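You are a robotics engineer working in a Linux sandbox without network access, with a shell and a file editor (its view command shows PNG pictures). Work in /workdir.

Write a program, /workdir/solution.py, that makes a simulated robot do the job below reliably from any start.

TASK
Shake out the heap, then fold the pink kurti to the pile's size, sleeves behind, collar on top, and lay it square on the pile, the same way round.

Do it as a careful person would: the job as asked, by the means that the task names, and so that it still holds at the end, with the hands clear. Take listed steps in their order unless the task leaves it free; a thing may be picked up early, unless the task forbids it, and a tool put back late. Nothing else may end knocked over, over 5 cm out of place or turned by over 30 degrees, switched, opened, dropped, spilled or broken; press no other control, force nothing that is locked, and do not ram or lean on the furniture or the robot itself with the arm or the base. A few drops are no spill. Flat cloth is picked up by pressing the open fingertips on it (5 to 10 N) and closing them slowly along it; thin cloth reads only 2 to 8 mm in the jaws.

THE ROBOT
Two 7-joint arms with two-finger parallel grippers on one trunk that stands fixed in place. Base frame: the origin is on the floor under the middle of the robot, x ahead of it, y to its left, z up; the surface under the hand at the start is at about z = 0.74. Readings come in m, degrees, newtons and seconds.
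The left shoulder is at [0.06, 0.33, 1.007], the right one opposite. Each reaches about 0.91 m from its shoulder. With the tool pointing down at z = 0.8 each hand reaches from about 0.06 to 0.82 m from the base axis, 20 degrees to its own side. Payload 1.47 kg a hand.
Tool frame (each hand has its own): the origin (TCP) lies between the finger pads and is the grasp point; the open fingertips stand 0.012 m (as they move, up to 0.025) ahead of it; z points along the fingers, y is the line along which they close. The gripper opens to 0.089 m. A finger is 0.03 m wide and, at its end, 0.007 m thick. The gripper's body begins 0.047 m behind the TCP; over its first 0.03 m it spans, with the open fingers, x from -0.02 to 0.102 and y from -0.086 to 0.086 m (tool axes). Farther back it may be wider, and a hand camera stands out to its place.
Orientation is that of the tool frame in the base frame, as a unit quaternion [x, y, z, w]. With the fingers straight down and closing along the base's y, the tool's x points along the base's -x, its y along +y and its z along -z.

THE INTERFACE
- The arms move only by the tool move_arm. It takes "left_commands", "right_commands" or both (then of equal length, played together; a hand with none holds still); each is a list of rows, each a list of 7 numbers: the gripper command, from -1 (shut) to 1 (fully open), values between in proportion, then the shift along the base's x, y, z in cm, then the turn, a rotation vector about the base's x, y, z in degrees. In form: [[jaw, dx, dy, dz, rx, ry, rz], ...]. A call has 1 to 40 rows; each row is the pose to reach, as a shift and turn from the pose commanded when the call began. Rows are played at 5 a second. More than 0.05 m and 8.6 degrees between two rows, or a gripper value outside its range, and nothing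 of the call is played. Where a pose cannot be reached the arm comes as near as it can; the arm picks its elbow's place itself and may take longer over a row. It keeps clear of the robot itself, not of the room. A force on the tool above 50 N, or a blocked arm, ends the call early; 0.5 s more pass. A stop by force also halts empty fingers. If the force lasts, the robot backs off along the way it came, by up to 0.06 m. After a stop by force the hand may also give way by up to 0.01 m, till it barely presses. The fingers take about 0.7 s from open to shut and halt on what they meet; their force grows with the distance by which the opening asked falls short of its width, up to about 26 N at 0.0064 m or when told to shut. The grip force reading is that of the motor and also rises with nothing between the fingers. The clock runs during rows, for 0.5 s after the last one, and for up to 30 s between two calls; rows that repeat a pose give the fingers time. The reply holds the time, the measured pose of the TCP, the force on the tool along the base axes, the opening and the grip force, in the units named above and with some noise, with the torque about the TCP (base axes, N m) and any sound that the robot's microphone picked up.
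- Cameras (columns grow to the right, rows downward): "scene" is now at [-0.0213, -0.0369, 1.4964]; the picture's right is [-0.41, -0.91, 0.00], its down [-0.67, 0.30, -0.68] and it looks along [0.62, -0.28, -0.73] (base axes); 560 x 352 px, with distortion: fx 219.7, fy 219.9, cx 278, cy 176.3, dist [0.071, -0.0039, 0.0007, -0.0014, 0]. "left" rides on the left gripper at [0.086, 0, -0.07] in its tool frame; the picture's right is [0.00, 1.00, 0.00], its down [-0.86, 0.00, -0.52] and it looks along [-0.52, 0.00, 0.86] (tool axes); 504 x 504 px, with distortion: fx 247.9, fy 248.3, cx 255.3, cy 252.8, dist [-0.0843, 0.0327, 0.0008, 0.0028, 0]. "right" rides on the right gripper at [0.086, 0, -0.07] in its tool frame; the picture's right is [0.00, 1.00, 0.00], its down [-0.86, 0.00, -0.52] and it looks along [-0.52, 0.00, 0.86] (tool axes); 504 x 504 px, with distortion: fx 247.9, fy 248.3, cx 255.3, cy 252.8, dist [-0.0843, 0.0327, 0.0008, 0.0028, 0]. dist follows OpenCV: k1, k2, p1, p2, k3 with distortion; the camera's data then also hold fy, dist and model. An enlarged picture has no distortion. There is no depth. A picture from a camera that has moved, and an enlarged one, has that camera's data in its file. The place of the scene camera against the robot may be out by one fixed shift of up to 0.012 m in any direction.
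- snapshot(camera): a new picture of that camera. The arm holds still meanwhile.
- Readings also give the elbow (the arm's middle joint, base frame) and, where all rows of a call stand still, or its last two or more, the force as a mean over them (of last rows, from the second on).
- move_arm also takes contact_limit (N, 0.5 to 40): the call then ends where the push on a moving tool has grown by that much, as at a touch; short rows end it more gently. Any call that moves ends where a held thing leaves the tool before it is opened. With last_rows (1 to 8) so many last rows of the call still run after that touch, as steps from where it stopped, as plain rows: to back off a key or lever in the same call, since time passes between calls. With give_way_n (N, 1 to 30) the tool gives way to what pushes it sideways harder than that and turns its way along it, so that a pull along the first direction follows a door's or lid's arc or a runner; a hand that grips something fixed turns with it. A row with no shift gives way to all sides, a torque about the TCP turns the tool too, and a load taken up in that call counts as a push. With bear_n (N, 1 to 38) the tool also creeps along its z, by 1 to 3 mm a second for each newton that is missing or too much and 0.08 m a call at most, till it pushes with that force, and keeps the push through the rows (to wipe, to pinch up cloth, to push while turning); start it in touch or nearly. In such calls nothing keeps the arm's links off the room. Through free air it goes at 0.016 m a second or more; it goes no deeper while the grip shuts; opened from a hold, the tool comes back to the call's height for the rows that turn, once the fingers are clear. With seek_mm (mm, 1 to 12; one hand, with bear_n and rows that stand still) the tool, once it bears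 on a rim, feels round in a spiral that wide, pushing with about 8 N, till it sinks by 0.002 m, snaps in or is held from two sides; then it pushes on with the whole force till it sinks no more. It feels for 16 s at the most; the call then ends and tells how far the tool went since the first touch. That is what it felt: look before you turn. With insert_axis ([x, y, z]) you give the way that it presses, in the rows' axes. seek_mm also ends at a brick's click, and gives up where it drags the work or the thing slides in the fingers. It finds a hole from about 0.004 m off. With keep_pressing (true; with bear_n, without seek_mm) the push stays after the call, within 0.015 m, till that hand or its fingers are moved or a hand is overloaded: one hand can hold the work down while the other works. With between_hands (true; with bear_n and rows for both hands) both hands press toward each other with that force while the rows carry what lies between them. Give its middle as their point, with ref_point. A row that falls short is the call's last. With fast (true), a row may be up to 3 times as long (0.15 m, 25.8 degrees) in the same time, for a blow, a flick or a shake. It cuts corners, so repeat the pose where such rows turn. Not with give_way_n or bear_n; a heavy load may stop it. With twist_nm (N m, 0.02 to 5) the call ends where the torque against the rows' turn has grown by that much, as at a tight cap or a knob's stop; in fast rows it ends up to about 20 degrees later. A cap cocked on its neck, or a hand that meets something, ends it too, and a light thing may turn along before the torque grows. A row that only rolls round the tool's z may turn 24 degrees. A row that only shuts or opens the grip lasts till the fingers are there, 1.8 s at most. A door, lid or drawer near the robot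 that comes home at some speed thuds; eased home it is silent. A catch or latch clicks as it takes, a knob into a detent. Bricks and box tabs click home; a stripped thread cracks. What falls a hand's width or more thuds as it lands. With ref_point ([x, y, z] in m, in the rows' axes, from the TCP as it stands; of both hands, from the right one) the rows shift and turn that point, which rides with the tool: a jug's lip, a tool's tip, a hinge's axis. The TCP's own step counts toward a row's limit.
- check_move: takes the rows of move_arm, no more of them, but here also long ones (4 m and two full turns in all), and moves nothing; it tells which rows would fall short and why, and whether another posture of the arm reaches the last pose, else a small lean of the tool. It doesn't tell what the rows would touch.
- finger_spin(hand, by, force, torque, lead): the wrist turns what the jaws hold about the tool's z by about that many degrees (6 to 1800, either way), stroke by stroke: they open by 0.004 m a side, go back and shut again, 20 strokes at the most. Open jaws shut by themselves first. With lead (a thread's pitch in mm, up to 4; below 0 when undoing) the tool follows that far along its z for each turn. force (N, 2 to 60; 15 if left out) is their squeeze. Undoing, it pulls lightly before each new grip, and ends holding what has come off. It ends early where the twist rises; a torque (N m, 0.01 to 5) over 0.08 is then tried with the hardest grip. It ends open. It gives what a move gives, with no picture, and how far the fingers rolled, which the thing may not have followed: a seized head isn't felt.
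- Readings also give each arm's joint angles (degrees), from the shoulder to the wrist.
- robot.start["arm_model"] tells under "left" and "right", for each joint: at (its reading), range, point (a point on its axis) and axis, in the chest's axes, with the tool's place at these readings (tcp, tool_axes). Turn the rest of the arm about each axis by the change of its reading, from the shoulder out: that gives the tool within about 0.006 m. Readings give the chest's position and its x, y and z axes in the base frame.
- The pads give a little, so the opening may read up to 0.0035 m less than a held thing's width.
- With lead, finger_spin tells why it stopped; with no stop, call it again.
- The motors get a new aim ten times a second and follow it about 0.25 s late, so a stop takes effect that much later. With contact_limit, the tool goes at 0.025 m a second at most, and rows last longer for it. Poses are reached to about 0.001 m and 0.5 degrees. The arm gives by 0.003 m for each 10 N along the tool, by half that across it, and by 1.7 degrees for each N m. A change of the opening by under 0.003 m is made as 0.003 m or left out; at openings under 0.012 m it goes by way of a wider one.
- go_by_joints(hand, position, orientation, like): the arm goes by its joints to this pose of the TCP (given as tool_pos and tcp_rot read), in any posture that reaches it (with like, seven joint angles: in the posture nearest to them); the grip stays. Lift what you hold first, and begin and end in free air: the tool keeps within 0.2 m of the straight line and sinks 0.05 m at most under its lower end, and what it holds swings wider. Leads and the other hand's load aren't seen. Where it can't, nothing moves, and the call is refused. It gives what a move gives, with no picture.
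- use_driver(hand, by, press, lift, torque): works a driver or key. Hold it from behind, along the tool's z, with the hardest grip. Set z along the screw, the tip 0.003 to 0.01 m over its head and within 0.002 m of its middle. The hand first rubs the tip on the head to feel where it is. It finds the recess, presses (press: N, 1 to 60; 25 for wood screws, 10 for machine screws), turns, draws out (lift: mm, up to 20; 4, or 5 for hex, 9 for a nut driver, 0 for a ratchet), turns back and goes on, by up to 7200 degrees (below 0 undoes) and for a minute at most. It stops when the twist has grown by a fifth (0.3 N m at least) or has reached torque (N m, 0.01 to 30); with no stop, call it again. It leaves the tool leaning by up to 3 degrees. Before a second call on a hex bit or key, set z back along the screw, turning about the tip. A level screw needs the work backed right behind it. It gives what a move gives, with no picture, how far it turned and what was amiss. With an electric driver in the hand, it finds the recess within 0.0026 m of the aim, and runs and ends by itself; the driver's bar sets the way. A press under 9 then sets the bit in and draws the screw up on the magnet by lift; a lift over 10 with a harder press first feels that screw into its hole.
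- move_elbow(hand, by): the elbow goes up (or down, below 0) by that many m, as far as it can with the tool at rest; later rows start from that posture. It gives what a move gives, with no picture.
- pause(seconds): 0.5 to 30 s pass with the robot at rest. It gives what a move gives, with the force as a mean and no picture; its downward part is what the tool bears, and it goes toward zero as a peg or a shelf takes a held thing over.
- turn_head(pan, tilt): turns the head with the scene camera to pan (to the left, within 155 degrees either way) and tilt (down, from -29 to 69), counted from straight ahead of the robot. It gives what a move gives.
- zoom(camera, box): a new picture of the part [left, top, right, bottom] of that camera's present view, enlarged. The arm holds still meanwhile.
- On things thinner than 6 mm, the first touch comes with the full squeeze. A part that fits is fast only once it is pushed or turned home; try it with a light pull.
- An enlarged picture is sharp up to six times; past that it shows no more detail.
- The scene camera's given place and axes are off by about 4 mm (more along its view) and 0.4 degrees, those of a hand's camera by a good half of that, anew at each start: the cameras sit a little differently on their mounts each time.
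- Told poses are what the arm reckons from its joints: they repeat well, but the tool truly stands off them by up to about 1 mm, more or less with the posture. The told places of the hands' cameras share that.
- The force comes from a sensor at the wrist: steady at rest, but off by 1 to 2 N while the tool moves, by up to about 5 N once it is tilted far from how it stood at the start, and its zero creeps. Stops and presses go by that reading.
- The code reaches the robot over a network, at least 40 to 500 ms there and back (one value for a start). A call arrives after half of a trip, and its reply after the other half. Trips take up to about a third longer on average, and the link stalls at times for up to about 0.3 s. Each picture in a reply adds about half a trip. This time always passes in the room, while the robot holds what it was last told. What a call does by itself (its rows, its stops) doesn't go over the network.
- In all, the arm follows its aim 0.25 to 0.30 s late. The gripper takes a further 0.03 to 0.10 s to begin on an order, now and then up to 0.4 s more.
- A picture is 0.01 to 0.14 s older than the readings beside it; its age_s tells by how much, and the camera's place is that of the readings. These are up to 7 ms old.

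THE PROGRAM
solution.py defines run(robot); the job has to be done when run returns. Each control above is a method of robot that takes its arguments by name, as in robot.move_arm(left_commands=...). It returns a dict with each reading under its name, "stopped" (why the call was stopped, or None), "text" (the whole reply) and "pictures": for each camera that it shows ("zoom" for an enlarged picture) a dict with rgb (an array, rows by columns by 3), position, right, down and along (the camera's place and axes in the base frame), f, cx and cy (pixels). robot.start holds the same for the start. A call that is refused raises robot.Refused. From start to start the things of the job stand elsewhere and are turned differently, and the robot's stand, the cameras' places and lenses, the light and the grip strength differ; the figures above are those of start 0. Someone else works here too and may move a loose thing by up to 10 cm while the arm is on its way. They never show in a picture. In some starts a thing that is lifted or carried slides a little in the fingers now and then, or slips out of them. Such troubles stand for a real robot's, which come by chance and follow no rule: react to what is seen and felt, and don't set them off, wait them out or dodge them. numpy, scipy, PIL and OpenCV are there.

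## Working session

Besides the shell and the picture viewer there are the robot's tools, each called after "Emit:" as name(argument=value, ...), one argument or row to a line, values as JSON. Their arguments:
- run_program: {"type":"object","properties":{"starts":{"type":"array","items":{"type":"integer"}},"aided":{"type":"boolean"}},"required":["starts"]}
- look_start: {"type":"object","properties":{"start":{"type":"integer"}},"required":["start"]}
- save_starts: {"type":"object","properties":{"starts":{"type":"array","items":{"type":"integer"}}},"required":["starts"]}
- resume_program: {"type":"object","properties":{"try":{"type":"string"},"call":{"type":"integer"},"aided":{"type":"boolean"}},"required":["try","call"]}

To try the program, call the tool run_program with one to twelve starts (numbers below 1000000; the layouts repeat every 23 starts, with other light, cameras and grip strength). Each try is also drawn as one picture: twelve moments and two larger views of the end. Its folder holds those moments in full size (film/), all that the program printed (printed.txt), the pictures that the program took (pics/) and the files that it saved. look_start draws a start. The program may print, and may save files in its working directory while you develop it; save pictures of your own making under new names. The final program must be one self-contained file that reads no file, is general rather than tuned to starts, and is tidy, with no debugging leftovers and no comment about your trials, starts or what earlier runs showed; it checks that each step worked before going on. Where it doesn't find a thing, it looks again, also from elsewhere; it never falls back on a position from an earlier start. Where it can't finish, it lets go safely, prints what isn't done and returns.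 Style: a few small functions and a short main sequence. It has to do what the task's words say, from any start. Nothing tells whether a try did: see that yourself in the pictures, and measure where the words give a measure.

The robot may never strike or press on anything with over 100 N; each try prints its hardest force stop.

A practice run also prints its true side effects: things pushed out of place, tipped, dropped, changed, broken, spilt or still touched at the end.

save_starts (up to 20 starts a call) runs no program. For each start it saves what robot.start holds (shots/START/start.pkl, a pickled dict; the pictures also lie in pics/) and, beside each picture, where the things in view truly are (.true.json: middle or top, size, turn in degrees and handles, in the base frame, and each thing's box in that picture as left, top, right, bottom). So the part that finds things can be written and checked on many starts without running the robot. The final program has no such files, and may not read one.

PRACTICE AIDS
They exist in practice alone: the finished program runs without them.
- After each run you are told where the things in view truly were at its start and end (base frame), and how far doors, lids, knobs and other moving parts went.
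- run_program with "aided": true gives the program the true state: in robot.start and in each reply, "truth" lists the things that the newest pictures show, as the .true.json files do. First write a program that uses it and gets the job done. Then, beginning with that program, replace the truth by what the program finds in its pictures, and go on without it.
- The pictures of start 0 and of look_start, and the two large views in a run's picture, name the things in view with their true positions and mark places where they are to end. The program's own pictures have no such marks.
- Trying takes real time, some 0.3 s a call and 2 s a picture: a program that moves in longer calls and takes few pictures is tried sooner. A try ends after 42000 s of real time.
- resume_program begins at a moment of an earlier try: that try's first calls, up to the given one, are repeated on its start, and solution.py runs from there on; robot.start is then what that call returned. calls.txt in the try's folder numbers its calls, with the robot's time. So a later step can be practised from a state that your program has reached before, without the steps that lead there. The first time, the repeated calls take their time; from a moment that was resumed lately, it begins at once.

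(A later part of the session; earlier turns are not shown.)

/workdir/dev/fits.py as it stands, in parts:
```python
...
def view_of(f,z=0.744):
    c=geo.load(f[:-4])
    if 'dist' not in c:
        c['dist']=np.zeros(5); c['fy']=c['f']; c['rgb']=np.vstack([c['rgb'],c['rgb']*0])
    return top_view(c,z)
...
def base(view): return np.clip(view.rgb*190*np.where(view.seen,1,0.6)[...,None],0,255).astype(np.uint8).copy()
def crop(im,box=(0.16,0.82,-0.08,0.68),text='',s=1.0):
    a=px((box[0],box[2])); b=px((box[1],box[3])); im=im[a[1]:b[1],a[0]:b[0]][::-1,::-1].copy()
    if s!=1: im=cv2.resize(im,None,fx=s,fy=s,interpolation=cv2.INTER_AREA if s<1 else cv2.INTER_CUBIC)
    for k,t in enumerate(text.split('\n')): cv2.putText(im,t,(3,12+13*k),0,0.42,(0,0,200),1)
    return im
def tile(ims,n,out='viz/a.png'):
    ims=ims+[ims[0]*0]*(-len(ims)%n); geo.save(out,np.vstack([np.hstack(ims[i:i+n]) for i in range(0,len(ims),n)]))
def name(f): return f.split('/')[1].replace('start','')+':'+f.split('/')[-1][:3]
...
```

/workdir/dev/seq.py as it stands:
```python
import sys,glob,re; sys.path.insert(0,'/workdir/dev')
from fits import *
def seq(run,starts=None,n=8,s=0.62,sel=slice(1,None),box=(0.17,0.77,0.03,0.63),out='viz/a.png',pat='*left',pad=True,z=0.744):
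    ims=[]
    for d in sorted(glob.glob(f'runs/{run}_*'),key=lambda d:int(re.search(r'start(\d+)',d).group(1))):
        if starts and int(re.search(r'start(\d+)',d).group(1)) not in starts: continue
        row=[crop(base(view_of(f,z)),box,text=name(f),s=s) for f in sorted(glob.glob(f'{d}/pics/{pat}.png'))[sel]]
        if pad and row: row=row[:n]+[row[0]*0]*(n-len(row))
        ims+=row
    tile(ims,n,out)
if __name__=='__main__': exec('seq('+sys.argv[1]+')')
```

```bash
cd /workdir; python3 dev/brief.py 016
```

```text
start0 2830s u:0.18,inset:0.008,speed:0.1,order:hemsleeve,arc:1,wider:0.005,taper:0.012,bite:(0.014,0.05),tol:0.05,tmax:200 P60* P65* w.416 
     [corners c0.38 -161 U h0.94 -10 U] P77*/60* w.240 
     [hem c0.36 -70 d h0.86 -5 d] P55* P77 P72* w.449 
     [corners c0.67 -150 d h0.54 173 d] P84* P65* w.460 <time>
start1 2410s u:0.18,inset:0.008,speed:0.06,order:hemsleeve,arc:0.7,wider:0.005,taper:0.012,bite:(0.01,0.04),tol:0.05,tmax:200 P80* P48 w.416 
     [corners c0.38 -160 U h0.96 -9 U] P64*/40 w.244 
    flat -5 [78 88 83 83] b0.999 o-0.199 0.186 
      PILE 0.7742 [ 0.38  -0.135] 10.0 0.218 0.181 true ([0.378,-0.136,0.771],10.0) P52* z771 P68* z774 P48* z774 P60* z781 
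      STRIP [0.004 0.444] [[-77,88],[-78,87],[-83,89],[-82,93],[-79,91],[-74,86]] shape [0.437 0.176] fill 0.93 P80* z784 
      PACK [-0.009  0.217] [[-79,91],[-81,92],[-89,93]] shape [0.224 0.182] fill 0.90 
      PILE 0.7745 [ 0.38  -0.135] 10.0 0.218 0.18 true ([0.378,-0.136,0.771],10.0) P40 stack [12. 25.  2. 17.] aside -0.034 bare 0.0005 top 0.833 <end the kurti is not square on the pile>
start2 2470s u:0.18,inset:0.008,speed:0.06,order:hemsleeve,arc:0.7,wider:0.005,taper:0.012,bite:(0.014,0.05),tol:0.05,tmax:200 P78* P59* w.426 
     [corners c0.36 -158 U h0.95 -8 U] P81*/37 w.235 
    flat -5 [89 94 69 85] b0.997 o-0.205 0.194 
      PILE 0.7701 [ 0.398 -0.092] 1.0 0.217 0.182 true ([0.401,-0.092,0.771],1.0) P44 z77 P52* z776 P48* z776 P52* z777 
      STRIP [0.011 0.445] [[-80,87],[-82,83],[-84,82],[-85,83],[-80,84],[-73,84]] shape [0.431 0.171] fill 0.94 P52* z802 
      PACK [0.008 0.227] [[-82,86],[-82,86],[-82,86]] shape [0.217 0.17 ] fill 0.94 
      PILE 0.77 [ 0.399 -0.092] 1.0 0.217 0.181 true ([0.401,-0.092,0.771],1.0) P44 stack [13. 28. -4. 22.] aside -0.031 bare 0.0003 top 0.841 <end the kurti is not square on the pile>
start3 2420s u:0.18,inset:0.014,speed:0.1,order:sleevehem,arc:1,wider:0.005,taper:0,bite:(0.014,0.05),tol:0.05,tmax:200 P64* P52 w.421 
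     [corners c0.38 139 U h0.84 -15 U] P43/69 w.240 
    flat -5 [90 90 71 80] b0.992 o-0.207 0.206 
      PILE 0.7698 [ 0.397 -0.105] -2.0 0.217 0.181 true ([0.398,-0.107,0.771],-3.0) P52 z781 P64* z781 P60* z784 P41* z779 
      STRIP [0.011 0.435] [[-78,95],[-79,96],[-79,96],[-76,100],[-90,101],[-107,117]] shape [0.419 0.223] fill 0.79 P60* z792 
      PACK [0.009 0.229] [[-77,117],[-100,104],[-84,92]] shape [0.218 0.217] fill 0.79 
      PILE 0.7711 [ 0.397 -0.104] -2.0 0.217 0.181 true ([0.398,-0.107,0.771],-3.0) P56 stack [12. 13. -9. 17.] aside 0.001 bare 0.0000 top 0.83
start4 2265s u:0.18,inset:0.014,speed:0.06,order:hemsleeve,arc:0.7,wider:0.005,taper:0,bite:(0.01,0.04),tol:0.05,tmax:200 P67* P67* w.418 
     [corners c0.36 -157 U h0.95 -6 U] P78*/37 w.232 
    flat -6 [90 94 76 82] b0.997 o-0.214 0.191 
      PILE 0.7718 [ 0.402 -0.151] 32.0 0.22 0.182 true ([0.4,-0.147,0.771],31.0) P41 z772 P41 z773 P41* z773 P41 z78 
      STRIP [0.001 0.439] [[-83,87],[-83,80],[-86,82],[-88,88],[-89,117],[-89,138]] shape [0.434 0.229] fill 0.77 P59* z792 
      PACK [-0.006  0.213] [[-101,81],[-94,104],[-97,74]] shape [0.217 0.217] fill 0.79 
      PILE 0.7727 [ 0.402 -0.151] 32.0 0.219 0.181 true ([0.4,-0.147,0.771],31.0) P59 stack [ 27.  33. -30. -14.] aside 0.030 bare 0.0005 top 0.829 <end the kurti is not square on the pile>
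start5 2679s u:0.18,inset:0.014,speed:0.1,order:hemsleeve,arc:0.7,wider:0.005,taper:0,bite:(0.014,0.05),tol:0.05,tmax:200 P76* P71* w.402 
     [corners c0.94 142 U h0.59 178 d] P36/64* w.298 
     [shoulders c0.34 -180 U h0.73 5 U] P80*/48 w.245 
     [hem c0.47 -23 d h0.59 -7 d] P76* P36 P71* w.419 
     [corners c0.35 9 d h0.92 12 d] P41/32 w.233 <time>
start6 2821s u:0.18,inset:0.008,speed:0.06,order:sleevehem,arc:1,wider:0.005,taper:0.012,bite:(0.01,0.04),tol:0.05,tmax:200 P61* P35 w.432 
     [corners c0.92 133 U h0.60 174 d] P29/38 w.304 
     [shoulders c0.33 177 d h0.77 2 d] P83*/67* w.231 
    flat -19 [93 88 35 19] b0.907 o-0.191 0.173 [hem c0.52 -19 d h0.54 -98 d] P45/35 w.303 
    flat -3 [87 96 93 92] b1.000 o-0.202 0.182 [shoulders c0.64 -4 d h0.93 -3 d] P61*/61* w.233 
    flat -5 [94 94 88 84] b0.998 o-0.210 0.194 
      PILE 0.7695 [ 0.463 -0.102] 0.0 0.217 0.181 true ([0.463,-0.099,0.771],-1.0) P38 z772 P45* z771 P58 z785 P38* z784 
      STRIP [-0.005  0.433] [[-76,86],[-82,82],[-86,79],[-85,77],[-80,78],[-71,88]] shape [0.436 0.174] fill 0.89 P38 z787 
      PACK [-0.003  0.214] [[-78,81],[-82,88],[-80,92]] shape [0.216 0.174] fill 0.91 
      PILE 0.7694 [ 0.464 -0.102] 0.0 0.217 0.181 true ([0.463,-0.099,0.771],-1.0) P64 stack [15. 18. -5. -8.] aside -0.012 bare 0.0000 top 0.828
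start10 2853s u:0.18,inset:0.008,speed:0.06,order:hemsleeve,arc:1,wider:0.005,taper:0.012,bite:(0.01,0.04),tol:0.05,tmax:200 P48 P73 w.390 
     [corners c0.94 148 U h0.57 -178 d] P53*/67* w.307 
     [shoulders c0.40 -166 d h0.79 -100 d] P36/31 w.233 
     [hem c0.49 -106 U h0.64 180 d] P39 P48 P81 w.451 
     [corners c1.01 141 U h0.54 -180 d] P31/36 w.335 <time>
start11 2870s u:0.18,inset:0.014,speed:0.06,order:hemsleeve,arc:1,wider:0.005,taper:0,bite:(0.01,0.04),tol:0.05,tmax:200 P65* P65* w.431 
     [corners c0.94 134 U h0.57 175 d] P32/65* w.303 
     [shoulders c0.33 176 d h0.73 4 d] P79*/36 w.225 
     [hem c0.51 -15 d h0.57 -7 d] P67*/65* w.291 
    flat -2 [77 73 79 82] b0.993 o-0.200 0.186 
      PILE 0.7715 [ 0.4   -0.143] -9.0 0.217 0.179 true ([0.399,-0.14,0.771],-10.0) P53* z77 P43 z77 P43* z771 P60 z788 
      STRIP [0.01  0.442] [[-96,81],[-92,81],[-89,83],[-87,90],[-83,89],[-76,88]] shape [0.43  0.186] fill 0.90 P60* z793 
      PACK [0.012 0.229] [[-100,77],[-96,95],[-89,91]] shape [0.217 0.197] fill 0.86 
      PILE 0.7713 [ 0.4   -0.143] -9.0 0.216 0.18 true ([0.399,-0.14,0.771],-10.0) P65* stack [ 18.  18. -18.  -9.] aside -0.015 bare 0.0000 top 0.828
start12 2607s u:0.18,inset:0.008,speed:0.1,order:sleevehem,arc:0.7,wider:0.005,taper:0.012,bite:(0.01,0.04),tol:0.05,tmax:200 P64* P45 w.425 
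     [corners c0.37 -159 U h0.95 -8 U] P48/51* w.235 
    flat -6 [18 38 84 90] b0.975 o-0.206 0.191 [hem c0.48 -17 d h0.84 -6 d] P72* P64* P77* w.447 
     [corners c0.62 143 d h0.56 175 d] P61*/80* w.474 <time>
start16 2267s u:0.18,inset:0.014,speed:0.06,order:hemsleeve,arc:1,wider:0.005,taper:0,bite:(0.014,0.05),tol:0.05,tmax:200 P41 P88 w.366 
     [corners c0.33 -26 d h0.95 -10 d] P52*/71* w.243 
    flat -5 [82 88 78 82] b0.998 o-0.204 0.211 
      PILE 0.7671 [ 0.415 -0.059] -24.0 0.219 0.182 true ([0.409,-0.062,0.771],-24.0) P48* z773 P52 z78 P52* z779 P56* z787 
      STRIP [0.012 0.447] [[-69,110],[-71,102],[-74,88],[-77,96],[-75,127],[-76,138]] shape [0.431 0.214] fill 0.81 P41 z794 
      PACK [0.021 0.231] [[-67,110],[-83,117],[-80,90]] shape [0.208 0.202] fill 0.85 
      PILE 0.7673 [ 0.415 -0.059] -24.0 0.219 0.182 true ([0.409,-0.062,0.771],-24.0) P64 stack [14. 24.  0. 15.] aside -0.007 bare 0.0000 top 0.831 <end the kurti is not square on the pile>
start17 2097s u:0.18,inset:0.014,speed:0.06,order:sleevehem,arc:0.7,wider:0.005,taper:0,bite:(0.014,0.05),tol:0.05,tmax:200 P52 P39 w.420 
     [corners c0.33 140 U h0.96 -11 U] P57*/57 w.235 
    flat -5 [93 96 78 89] b0.998 o-0.210 0.204 
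      PILE 0.7714 [ 0.39  -0.119] -17.0 0.216 0.18 true ([0.39,-0.119,0.771],-18.0) P47* z774 P47* z774 P39 z788 P44* z783 
      STRIP [0.014 0.445] [[-79,96],[-81,91],[-87,82],[-95,79],[-98,76],[-103,68]] shape [0.427 0.202] fill 0.83 P47 z798 
      PACK [0.015 0.223] [[-115,95],[-101,119],[-93,81]] shape [0.206 0.231] fill 0.79 <end the fold is not square or not of the pile's size>
```

```bash
cd /workdir; python3 dev/seq.py "'016',[0,5,10,12,6,11],n=8,s=0.62,sel=slice(0,8),box=(0.17,0.77,0.03,0.65)"; cat dev/fits.py | head -40; ls runs/016_start1/pics
```

```text
import sys,glob,json,time; sys.path.insert(0,'/workdir/dev')
import geo
exec(open('/workdir/dev/src/a_head.py').read()); exec(open('/workdir/dev/src/b_see.py').read())
def view_of(f,z=0.744):
    c=geo.load(f[:-4])
    if 'dist' not in c:
        c['dist']=np.zeros(5); c['fy']=c['f']; c['rgb']=np.vstack([c['rgb'],c['rgb']*0])
    return top_view(c,z)
def px(p): return tuple(int(v) for v in ((np.asarray(p)-CORNER)/CELL)[::-1])
def base(view): return np.clip(view.rgb*190*np.where(view.seen,1,0.6)[...,None],0,255).astype(np.uint8).copy()
def crop(im,box=(0.16,0.82,-0.08,0.68),text='',s=1.0):
    a=px((box[0],box[2])); b=px((box[1],box[3])); im=im[a[1]:b[1],a[0]:b[0]][::-1,::-1].copy()
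    if s!=1: im=cv2.resize(im,None,fx=s,fy=s,interpolation=cv2.INTER_AREA if s<1 else cv2.INTER_CUBIC)
    for k,t in enumerate(text.split('\n')): cv2.putText(im,t,(3,12+13*k),0,0.42,(0,0,200),1)
    return im
def tile(ims,n,out='viz/a.png'):
    ims=ims+[ims[0]*0]*(-len(ims)%n); geo.save(out,np.vstack([np.hstack(ims[i:i+n]) for i in range(0,len(ims),n)]))
def name(f): return f.split('/')[1].replace('start','')+':'+f.split('/')[-1][:3]
def show_fits(fs,n=6,s=0.8):
    ims=[]
    for f in fs:
        v=view_of(f); c=find_cloth(v); im=base(v); text=name(f)
        if c:
            for end,col in (('hem',(0,200,0)),('collar',(0,0,255))):
                fit=fit_pattern(c,end); text+='\n%s %.2f f%.2f %s'%(end,fit.score,fit.filled,'up' if fit.face_up else '')
                for p,m,q in zip(fit.place(PATTERN.points),fit.met,PATTERN.points):
                    if (q[0]>0.25)==(end=='hem'): cv2.circle(im,px(p),1 if m>0.5 else 0,col,-1)
            for k in corners(c): cv2.circle(im,px(k.tip),3,(0,255,255),1)
        ims.append(crop(im,text=text,s=s))
    tile(ims,n)
if __name__=='__main__':
    t=time.time(); fs=[f for a in sys.argv[1:] for f in sorted(glob.glob(a))]; show_fits(fs); print(len(fs),time.time()-t)
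000_left.json
000_left.png
000_right.json
000_right.png
000_scene.json
000_scene.png
003_right.json
003_right.png
019_left.json
019_left.png
037_left.json
037_left.png
051_left.json
051_left.png
056_left.json
056_left.png
058_left.json
058_left.png
070_left.json
070_left.png
079_left.json
079_left.png
089_left.json
089_left.png
099_left.json
099_left.png
109_left.json
109_left.png
112_left.json
112_left.png
114_left.json
114_left.png
121_scene.json
121_scene.png
123_right.json
123_right.png
126_left.json
126_left.png
```

View /workdir/viz/a.png

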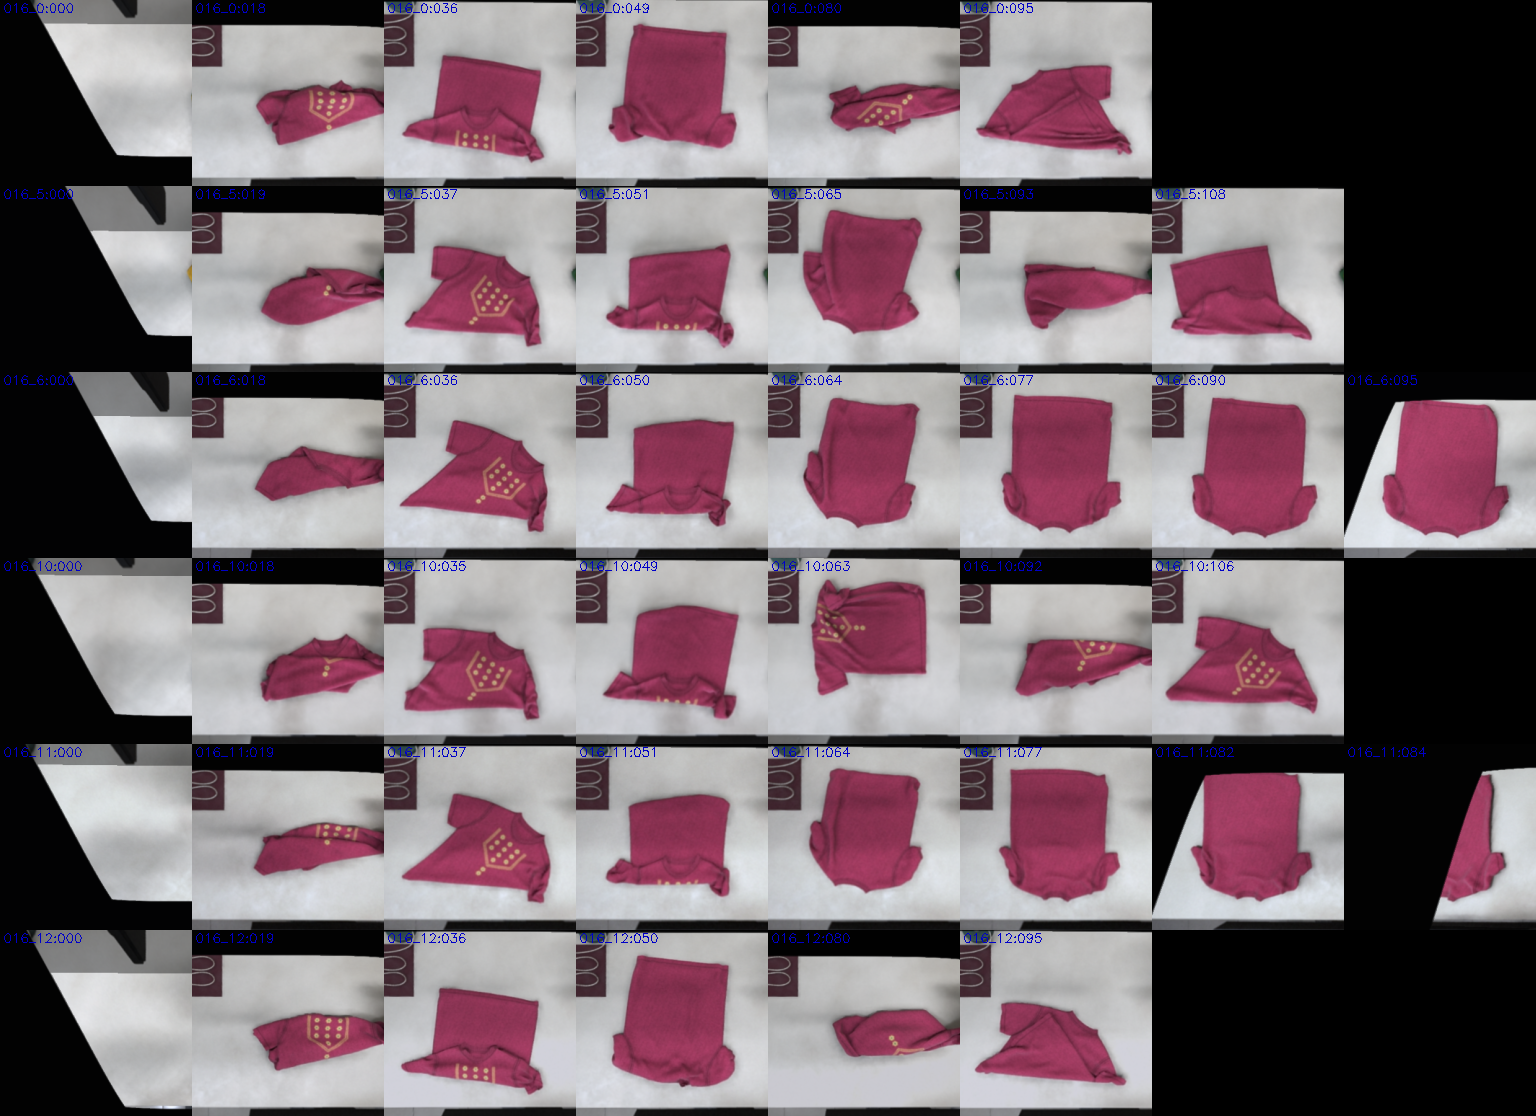

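```bash
cd /workdir; python3 - <<'E'
import sys,glob,re; sys.path.insert(0,'dev')
from fits import *
ims=[]
for s in (1,2,3,4,16,17,6,11):
    fs=sorted(glob.glob(f'runs/016_start{s}/pics/*left.png'))
    # find flat picture: the one before first pile picture
    L=open(f'runs/016_start{s}/log.txt').read()
    nl=len(re.findall(r'^FLAT',L,re.M)); nl0=fs[1:]
    end=fs[-1] if s!=17 else None
    sel=fs[-11:-10]+fs[-8:-3] if s!=17 else fs[-8:-7]+fs[-5:]
    row=[crop(base(view_of(f)),(0.19,0.73,0.09,0.59),text=name(f),s=0.75) for f in sel]
    if end:
        row.append(crop(base(view_of(end,0.80)),(0.15,0.69,-0.35,0.15),text=name(end),s=0.75))
    else: row.append(row[0]*0)
    ims+=[cv2.resize(r,row[0].shape[1::-1]) for r in row]
tile(ims,7)
E
```

```text
(no output)
```

View /workdir/viz/a.png

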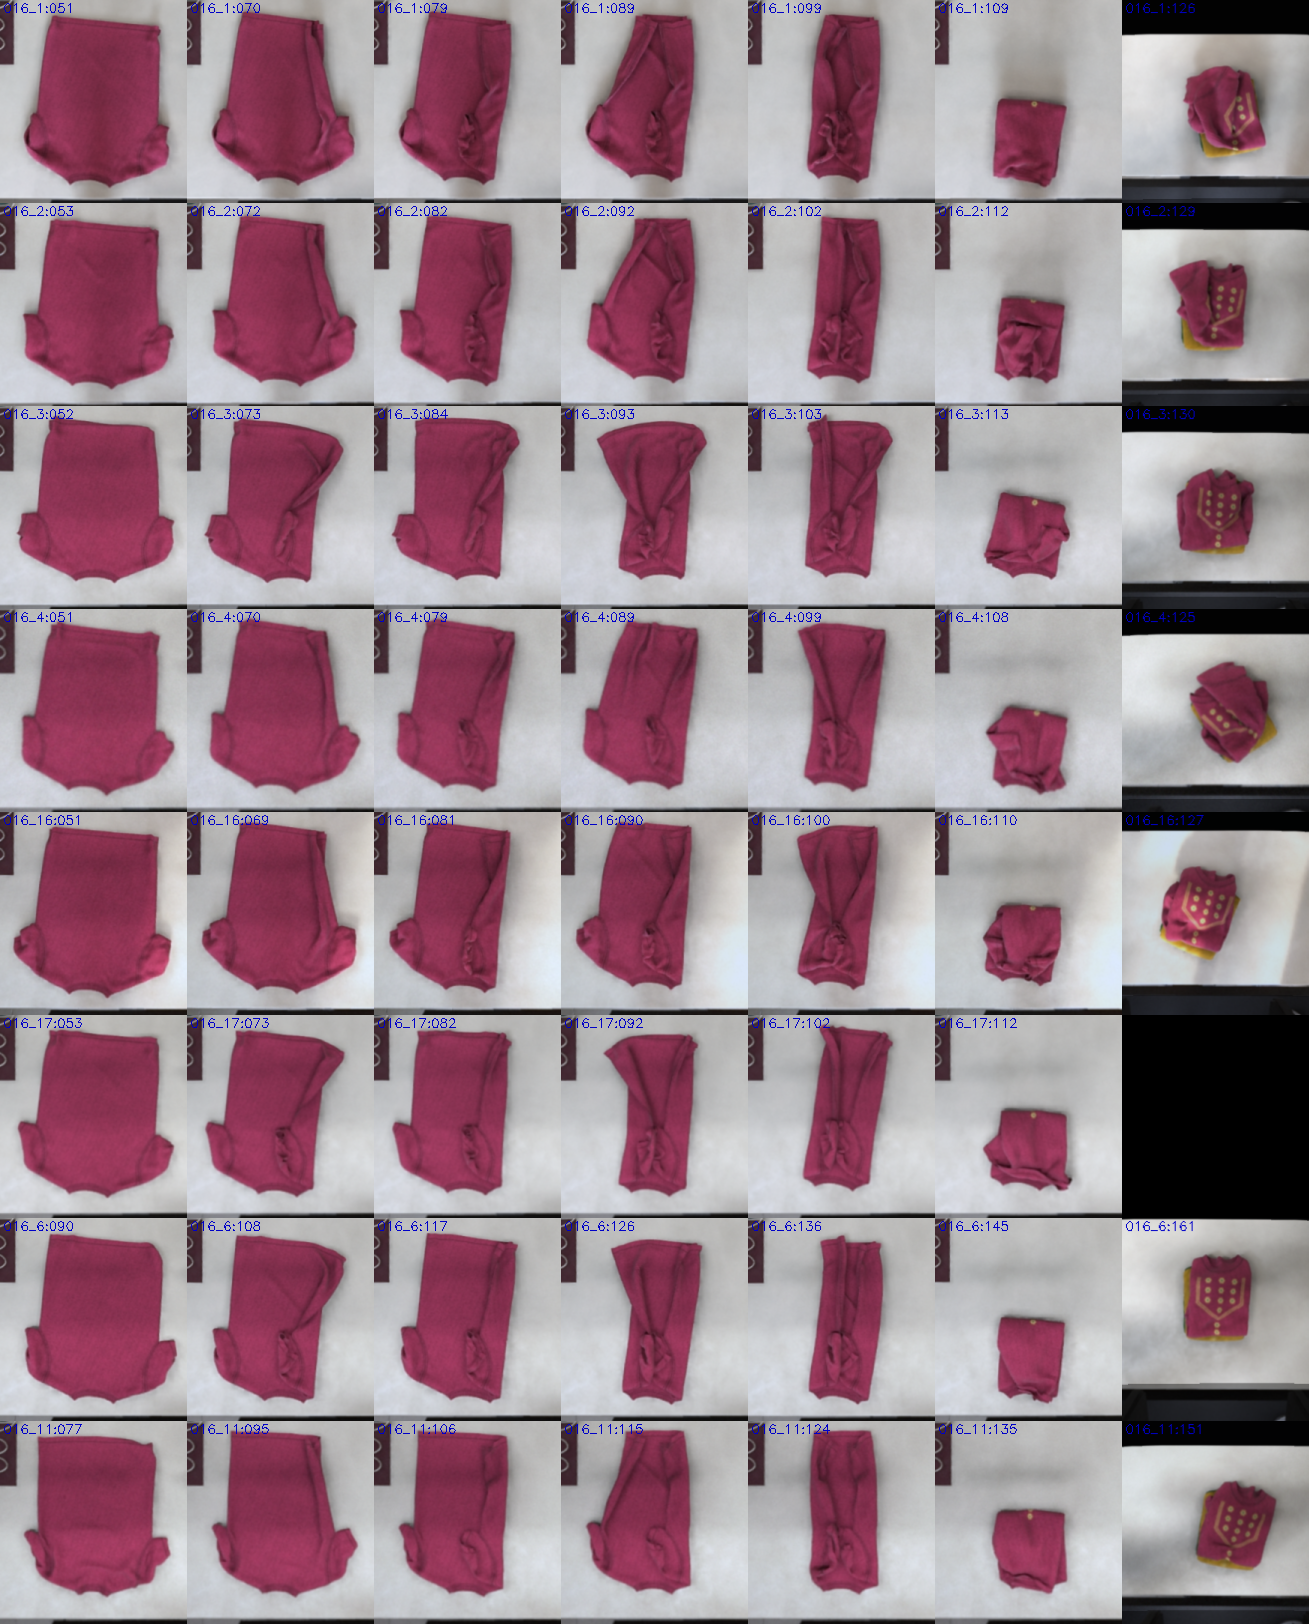

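```bash
cd /workdir; python3 - <<'E'
import sys,glob,re,cv2,numpy as np
rows=[]
for s in (1,2,4,3,6,11,16):
    sc=sorted(glob.glob(f'runs/016_start{s}/pics/*scene.png'))[-1]; r=sorted(glob.glob(f'runs/016_start{s}/pics/*right.png'))[-1]; l=sorted(glob.glob(f'runs/016_start{s}/pics/*left.png'))[-1]
    a=cv2.imread(sc)[100:260,230:390]; b=cv2.imread(r)[60:290,130:360]; c=cv2.imread(l)[60:290,140:370]
    rows.append(np.vstack([cv2.resize(x,(230,230),interpolation=cv2.INTER_CUBIC) for x in (a,b,c)]))
cv2.imwrite('viz/a.png',np.hstack(rows))
E
ls runs/016_start1/film dev/src/old; grep -n "stack" -A1 runs/016_start1/log.txt | cut -c1-220 | tail -32
```

```text
dev/src/old:
b_see.py
c_move.py
d_act.py
e10.py
e11.py
e12.py
e13.py
e14.py
e9.py

runs/016_start1/film:
00_0s.png
01_21s.png
02_32s.png
03_52s.png
04_72s.png
05_90s.png
06_109s.png
07_127s.png
08_160s.png
09_190s.png
10_212s.png
11_244s.png
211:[settle<stack] t=217.8 real=2150 rows=5  stop=None
212-    l [ 0.39   0.32   1.22   0.    12.     0.     0.089] err [ 0 -2 -2] F [0.3, 0.2, 0.3] w 0.0888 0.1 q [9, -31, -4, 105, -3, 94, 5] el [-0.05  0.35  1.28]
213:[pinch<stack] t=220.6 real=2152 rows=6  stop=None
214-    l [  0.444   0.329   0.825 -95.172   0.      0.      0.04 ] err [-1  1  1] F [0.5, 0.2, 0.2] w 0.0404 0.0 q [29, -6, -29, 145, -5, 41, -91] el [0.08 0.35 1.3 ]
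215:[pinch<stack] t=224.3 real=2172 rows=2  stop=None
216-    l [  0.444   0.329   0.752 -95.172   0.      0.      0.04 ] err [0 0 0] F [0.6, 0.3, 1.7] w 0.0404 0.1 q [29, 7, -28, 146, 7, 28, -100] el [0.14 0.31 1.29]
217:[pinch<stack] t=228.6 real=2245 rows=6 bear stop=None
218-    l [  0.445   0.329   0.752 -95.106  -0.401   0.099   0.   ] err [ 2  0 -8] F [0.5, 0.2, 6.7] w 0.004 24.7 q [28, 9, -27, 146, 9, 26, -102] el [0.15 0.31 1.29]
--
220:[stack] t=233.8 real=2313 rows=21  stop=None
221-    l [  0.504  -0.113   1.054 -80.      4.25   -4.236   0.   ] err [-2  0 -3] F [0.4, 0.1, -0.1] w 0.0036 24.9 q [38, 27, 11, 65, -5, 83, -33] el [0.2  0.21 1.25]
222:[stack] t=238.7 real=2377 rows=19  stop=None
223-    l [  0.303  -0.148   0.805 -80.      0.      0.      0.   ] err [0 0 0] F [1.2, 0.0, 0.6] w 0.0036 25.0 q [49, 23, 15, 112, -8, 46, -11] el [0.16 0.2  1.26]
--
225:[let_go<stack] t=241.1 real=2408 rows=5  stop=None
226-    l [  0.303  -0.148   0.885 -80.183   0.161   0.014   0.04 ] err [0 0 0] F [0.4, 0.1, 0.1] w 0.0396 0.1 q [48, 16, 17, 107, -6, 58, -13] el [0.14 0.22 1.27]
227:[check_stack] t=243.4 real=2410 rows=4  stop=None
228-    l [ 0.31  -0.135  1.12   0.    12.     0.     0.089] err [-1  0 -1] F [0.5, 0.2, 0.2] w 0.0884 0.0 q [55, 7, 13, 83, -12, 86, 69] el [0.1  0.25 1.29]
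--
230:NOTE stack [12. 25.  2. 17.] aside -0.034 bare 0.0005 top 0.833
231-MISHAP end the kurti is not square on the pile
```

View /workdir/viz/a.png

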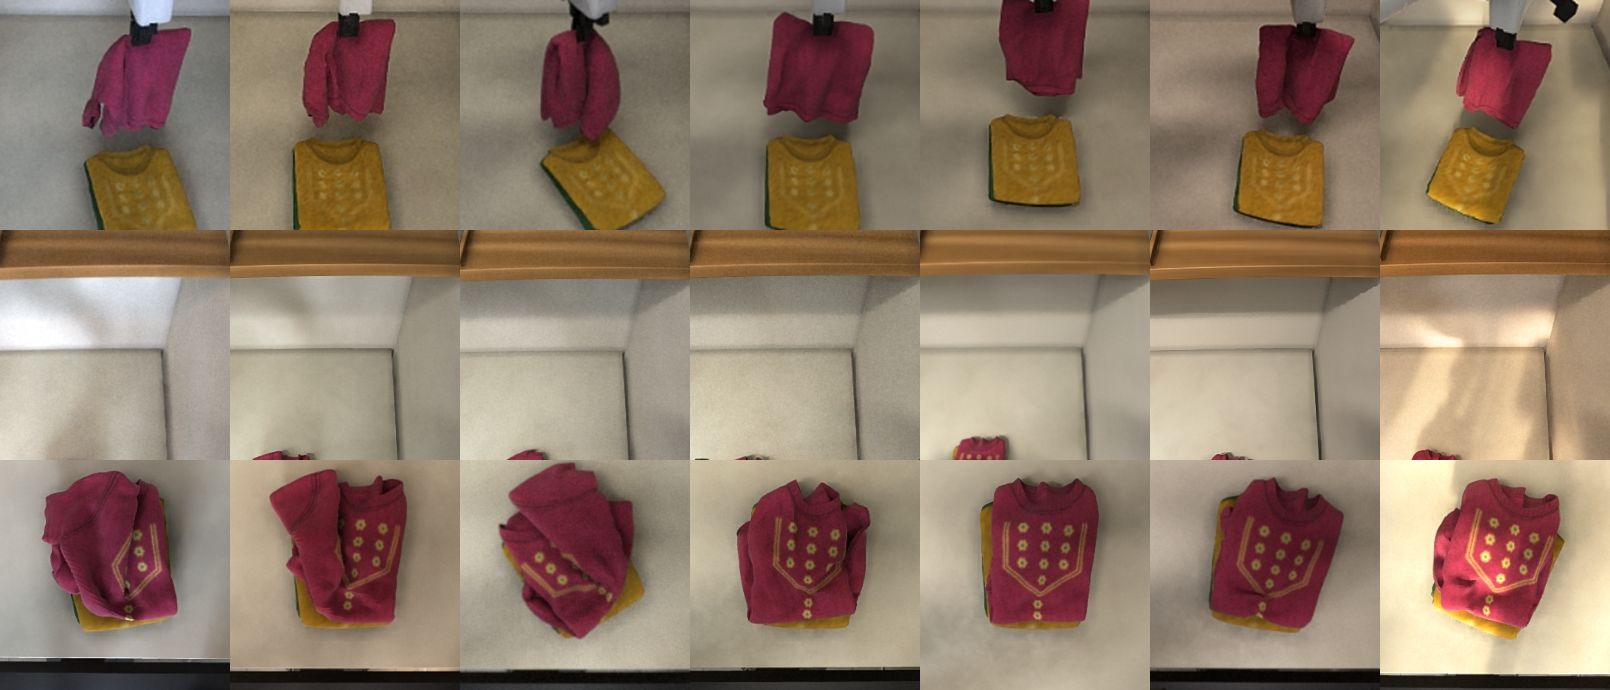

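```bash
cd /workdir; grep -n "def stack" -A42 dev/src/old/d_act.py | cut -c1-200; tail -25 dev/src/old/e14.py | cut -c1-220; cat dev/kin.py | head -60; cat dev/wall.py | head -30
```

```text
      try:
        if hand:
            h,hand=hand,None; spread_from_corner(A,h); shaken=True; continue
        cloth=survey(A) if k else None
        if cloth is None or cloth.middle[1]<0.05:
            take_heap(A); hand='right'; continue
        top=fit_pattern(cloth,'collar'); hem=fit_pattern(cloth,'hem')
        inside=sample(cloth.mask,top.place(PATTERN.inside)); body=abs(PATTERN.inside[:,1])<0.15
        say('FIT',k,'collar %.2f'%top.score,top.neck,round(top.angle),top.face_up,'hem %.2f'%hem.score,round(hem.angle),'body %.2f sleeves %.2f'%(inside[body].mean(),inside[~body].mean()))
        if lays>=1+X['sh'] and top.score>0.4 and inside[body].mean()>0.88 and not top.face_up and abs(top.angle)<40:
            fit=refine_fit(cloth,np.where(PATTERN.names=='sleeve',0.1,1.0),top.neck,top.angle)
            lays=9; cloth=fold_sides(A,cloth,fit,0.095)
            finish(A,cloth,fit,pile_truth()); break
        if A.reading['t']>170: break
        if hem.score>0.72 and (top.score<0.45 or top.face_up and top.score<0.6): lay_by_hem(A,cloth,hem); lays+=1
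        elif top.score>0.45: lay_by_shoulders(A,cloth,top); lays+=2
        else:
            c=max(corners(cloth),key=lambda c:c.tip[1])
            pinch(A,{'left':grip_pose('left',c.tip+0.022*c.inward,heading(c.inward)+90)}); hand='left'
      except Mishap as e:
        say('MISHAP',e)
        if lays==9: break
        try: hand=recover(A)
        except Mishap as e: say('MISHAP in recover',e); break
      except Exception: say('CRASH',traceback.format_exc()); break
import numpy as np, pickle
from scipy.spatial.transform import Rotation as Rot
from scipy.optimize import least_squares
M=pickle.load(open('/workdir/shots/0/start.pkl','rb'))['arm_model']
CH=np.array([0,0,1.007])
def rod(a,t):
    K=np.array([[0,-a[2],a[1]],[a[2],0,-a[0]],[-a[1],a[0],0]]); return np.eye(3)+np.sin(t)*K+(1-np.cos(t))*K@K
def fk(h,q,full=False):
    m=M[h]; R=np.eye(3); t=np.zeros(3); pts=[];axs=[]
    for i in range(7):
        a=np.array(m['axis'][i]);a=a/np.linalg.norm(a); p=np.array(m['point'][i])
        pts.append(R@p+t+CH); axs.append(R@a)
        r=rod(a,np.radians(q[i]-m['at'][i])); t=t+R@(p-r@p); R=R@r
    P=R@np.array(m['tcp'])+t+CH; T=R@np.array(m['tool_axes']).T
    return (P,T,np.array(pts),np.array(axs)) if full else (P,T)
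def ik(h,P,T,q0,iters=60):
    q=np.array(q0,float); rg=np.array(M[h]['range'])
    for _ in range(iters):
        p,R,pts,axs=fk(h,q,True)
        e=np.r_[P-p,0.3*Rot.from_matrix(T@R.T).as_rotvec()]
        if np.linalg.norm(e)<5e-4: break
        J=np.vstack([np.cross(axs,p-pts).T,0.3*axs.T])
        dq=np.degrees(J.T@np.linalg.solve(J@J.T+1e-3*np.eye(6),e))
        dq*=min(1,15/np.abs(dq).max())
        q=np.clip(q+dq,rg[:,0],rg[:,1])
    return q,np.linalg.norm(e)
def down(yaw=0): return Rot.from_euler('z',yaw,degrees=True)*Rot.from_quat([0,1,0,0])
if __name__=='__main__':
    print(fk('right',[-131.5,-50.5,63.3,39.0,79.2,134.9,84.9])[0])
    for z in (0.755,0.9,1.05,1.2,1.35,1.45):
        out=[]
        for tilt in (0,15,30,45,60,90):
            q=[0,0,0,60,0,60,0]; best=0
            for r in np.arange(0.35,1.0,0.01):
                T=(Rot.from_euler('y',-tilt,degrees=True)*down(0)).as_matrix()
                q2,e=ik('right',np.array([0.06+r,-0.33,z]),T,q)
                if e<2e-3: best=r;q=q2
            out.append(round(best,2))
        print(z,out)
    for h in ('left','right'):
        print(h,fk(h,[0,0,0,60,0,60,0],True))
import sys; sys.path.insert(0,'/workdir/dev')
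from mock import *
import io,contextlib
os.makedirs('/tmp/mock',exist_ok=True); os.chdir('/tmp/mock'); sys.dont_write_bytecode=True
sp=importlib.util.spec_from_file_location('sol','/workdir/solution.py'); S=importlib.util.module_from_spec(sp); sp.loader.exec_module(S)
piles=[(json.load(open(f'/workdir/shots/{i}/pics/000_scene.true.json'))['things'][1]) for i in range(23)]
print([(i,*np.round(t['centre'][:2],2).tolist(),t['yaw']+90) for i,t in enumerate(piles)])
orig=kin.ik
for like in ([22,-3,18,115,2,68,37],[0,-3,40,115,2,68,37],[-20,-3,60,115,2,68,37]):
  for cams,lean in ((90,0),(0,0),(90,15)):
    res=[]
    for i in (1,4,10,11,6,19):
        m=Mock(S,i,shapes); A=S.Arms(m); S.X.update(cams=cams); t=piles[i]; mid=np.array(t['centre'][:2]); ang=t['yaw']+90
        rec=[]
        def ik(h,P,T,q0,iters=60):
            q,e=orig(h,P,T,q0,iters); pts=kin.fk(h,q,True)[2]; rec.append((h,min(pts[3][1],pts[5][1]),e,abs(q[6]),q[3])); return q,e
        with contextlib.redirect_stdout(io.StringIO()):
            A.go({'left':S.viewpoint(S.WORK),'right':S.REST['right']},step=0.12); S.go_by_joints(A,S.REST['right'],like); kin.ik=ik
            T=lambda x,z:S.across(np.array([x,0.32]),84,z,2); P=lambda a,u,l=0:S.across(mid+a*S.towards(ang),ang+90,0.782+u,2,0,l)
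            A.go(T(0.64,0.8),T(0.26,0.78),T(0.45,0.76),T(0.28,1.05),P(0.13,0.26),P(-0.1,0.014,lean),P(-0.1,0.09,lean),step=0.12); S.part_hands(A,S.HANDS)
        kin.ik=orig
        res.append('%d: y%.3f e%.0f q7 %.0f q4 %.0f'%(i,min(r[1] for r in rec if r[0]=='right'),1000*max(r[2] for r in rec),max(r[3] for r in rec),max(r[4] for r in rec)))
    print(like[:3],cams,lean,' | '.join(res))
```

```bash
cd /workdir; for d in runs/014_*; do if grep -A2 "^\[stack\]" $d/log.txt | grep -q "^    r"; then echo $d; grep -A3 "stack" $d/log.txt | grep -v truth | cut -c1-230 | head -36; fi; done | head -90
```

```text
(no output)
```

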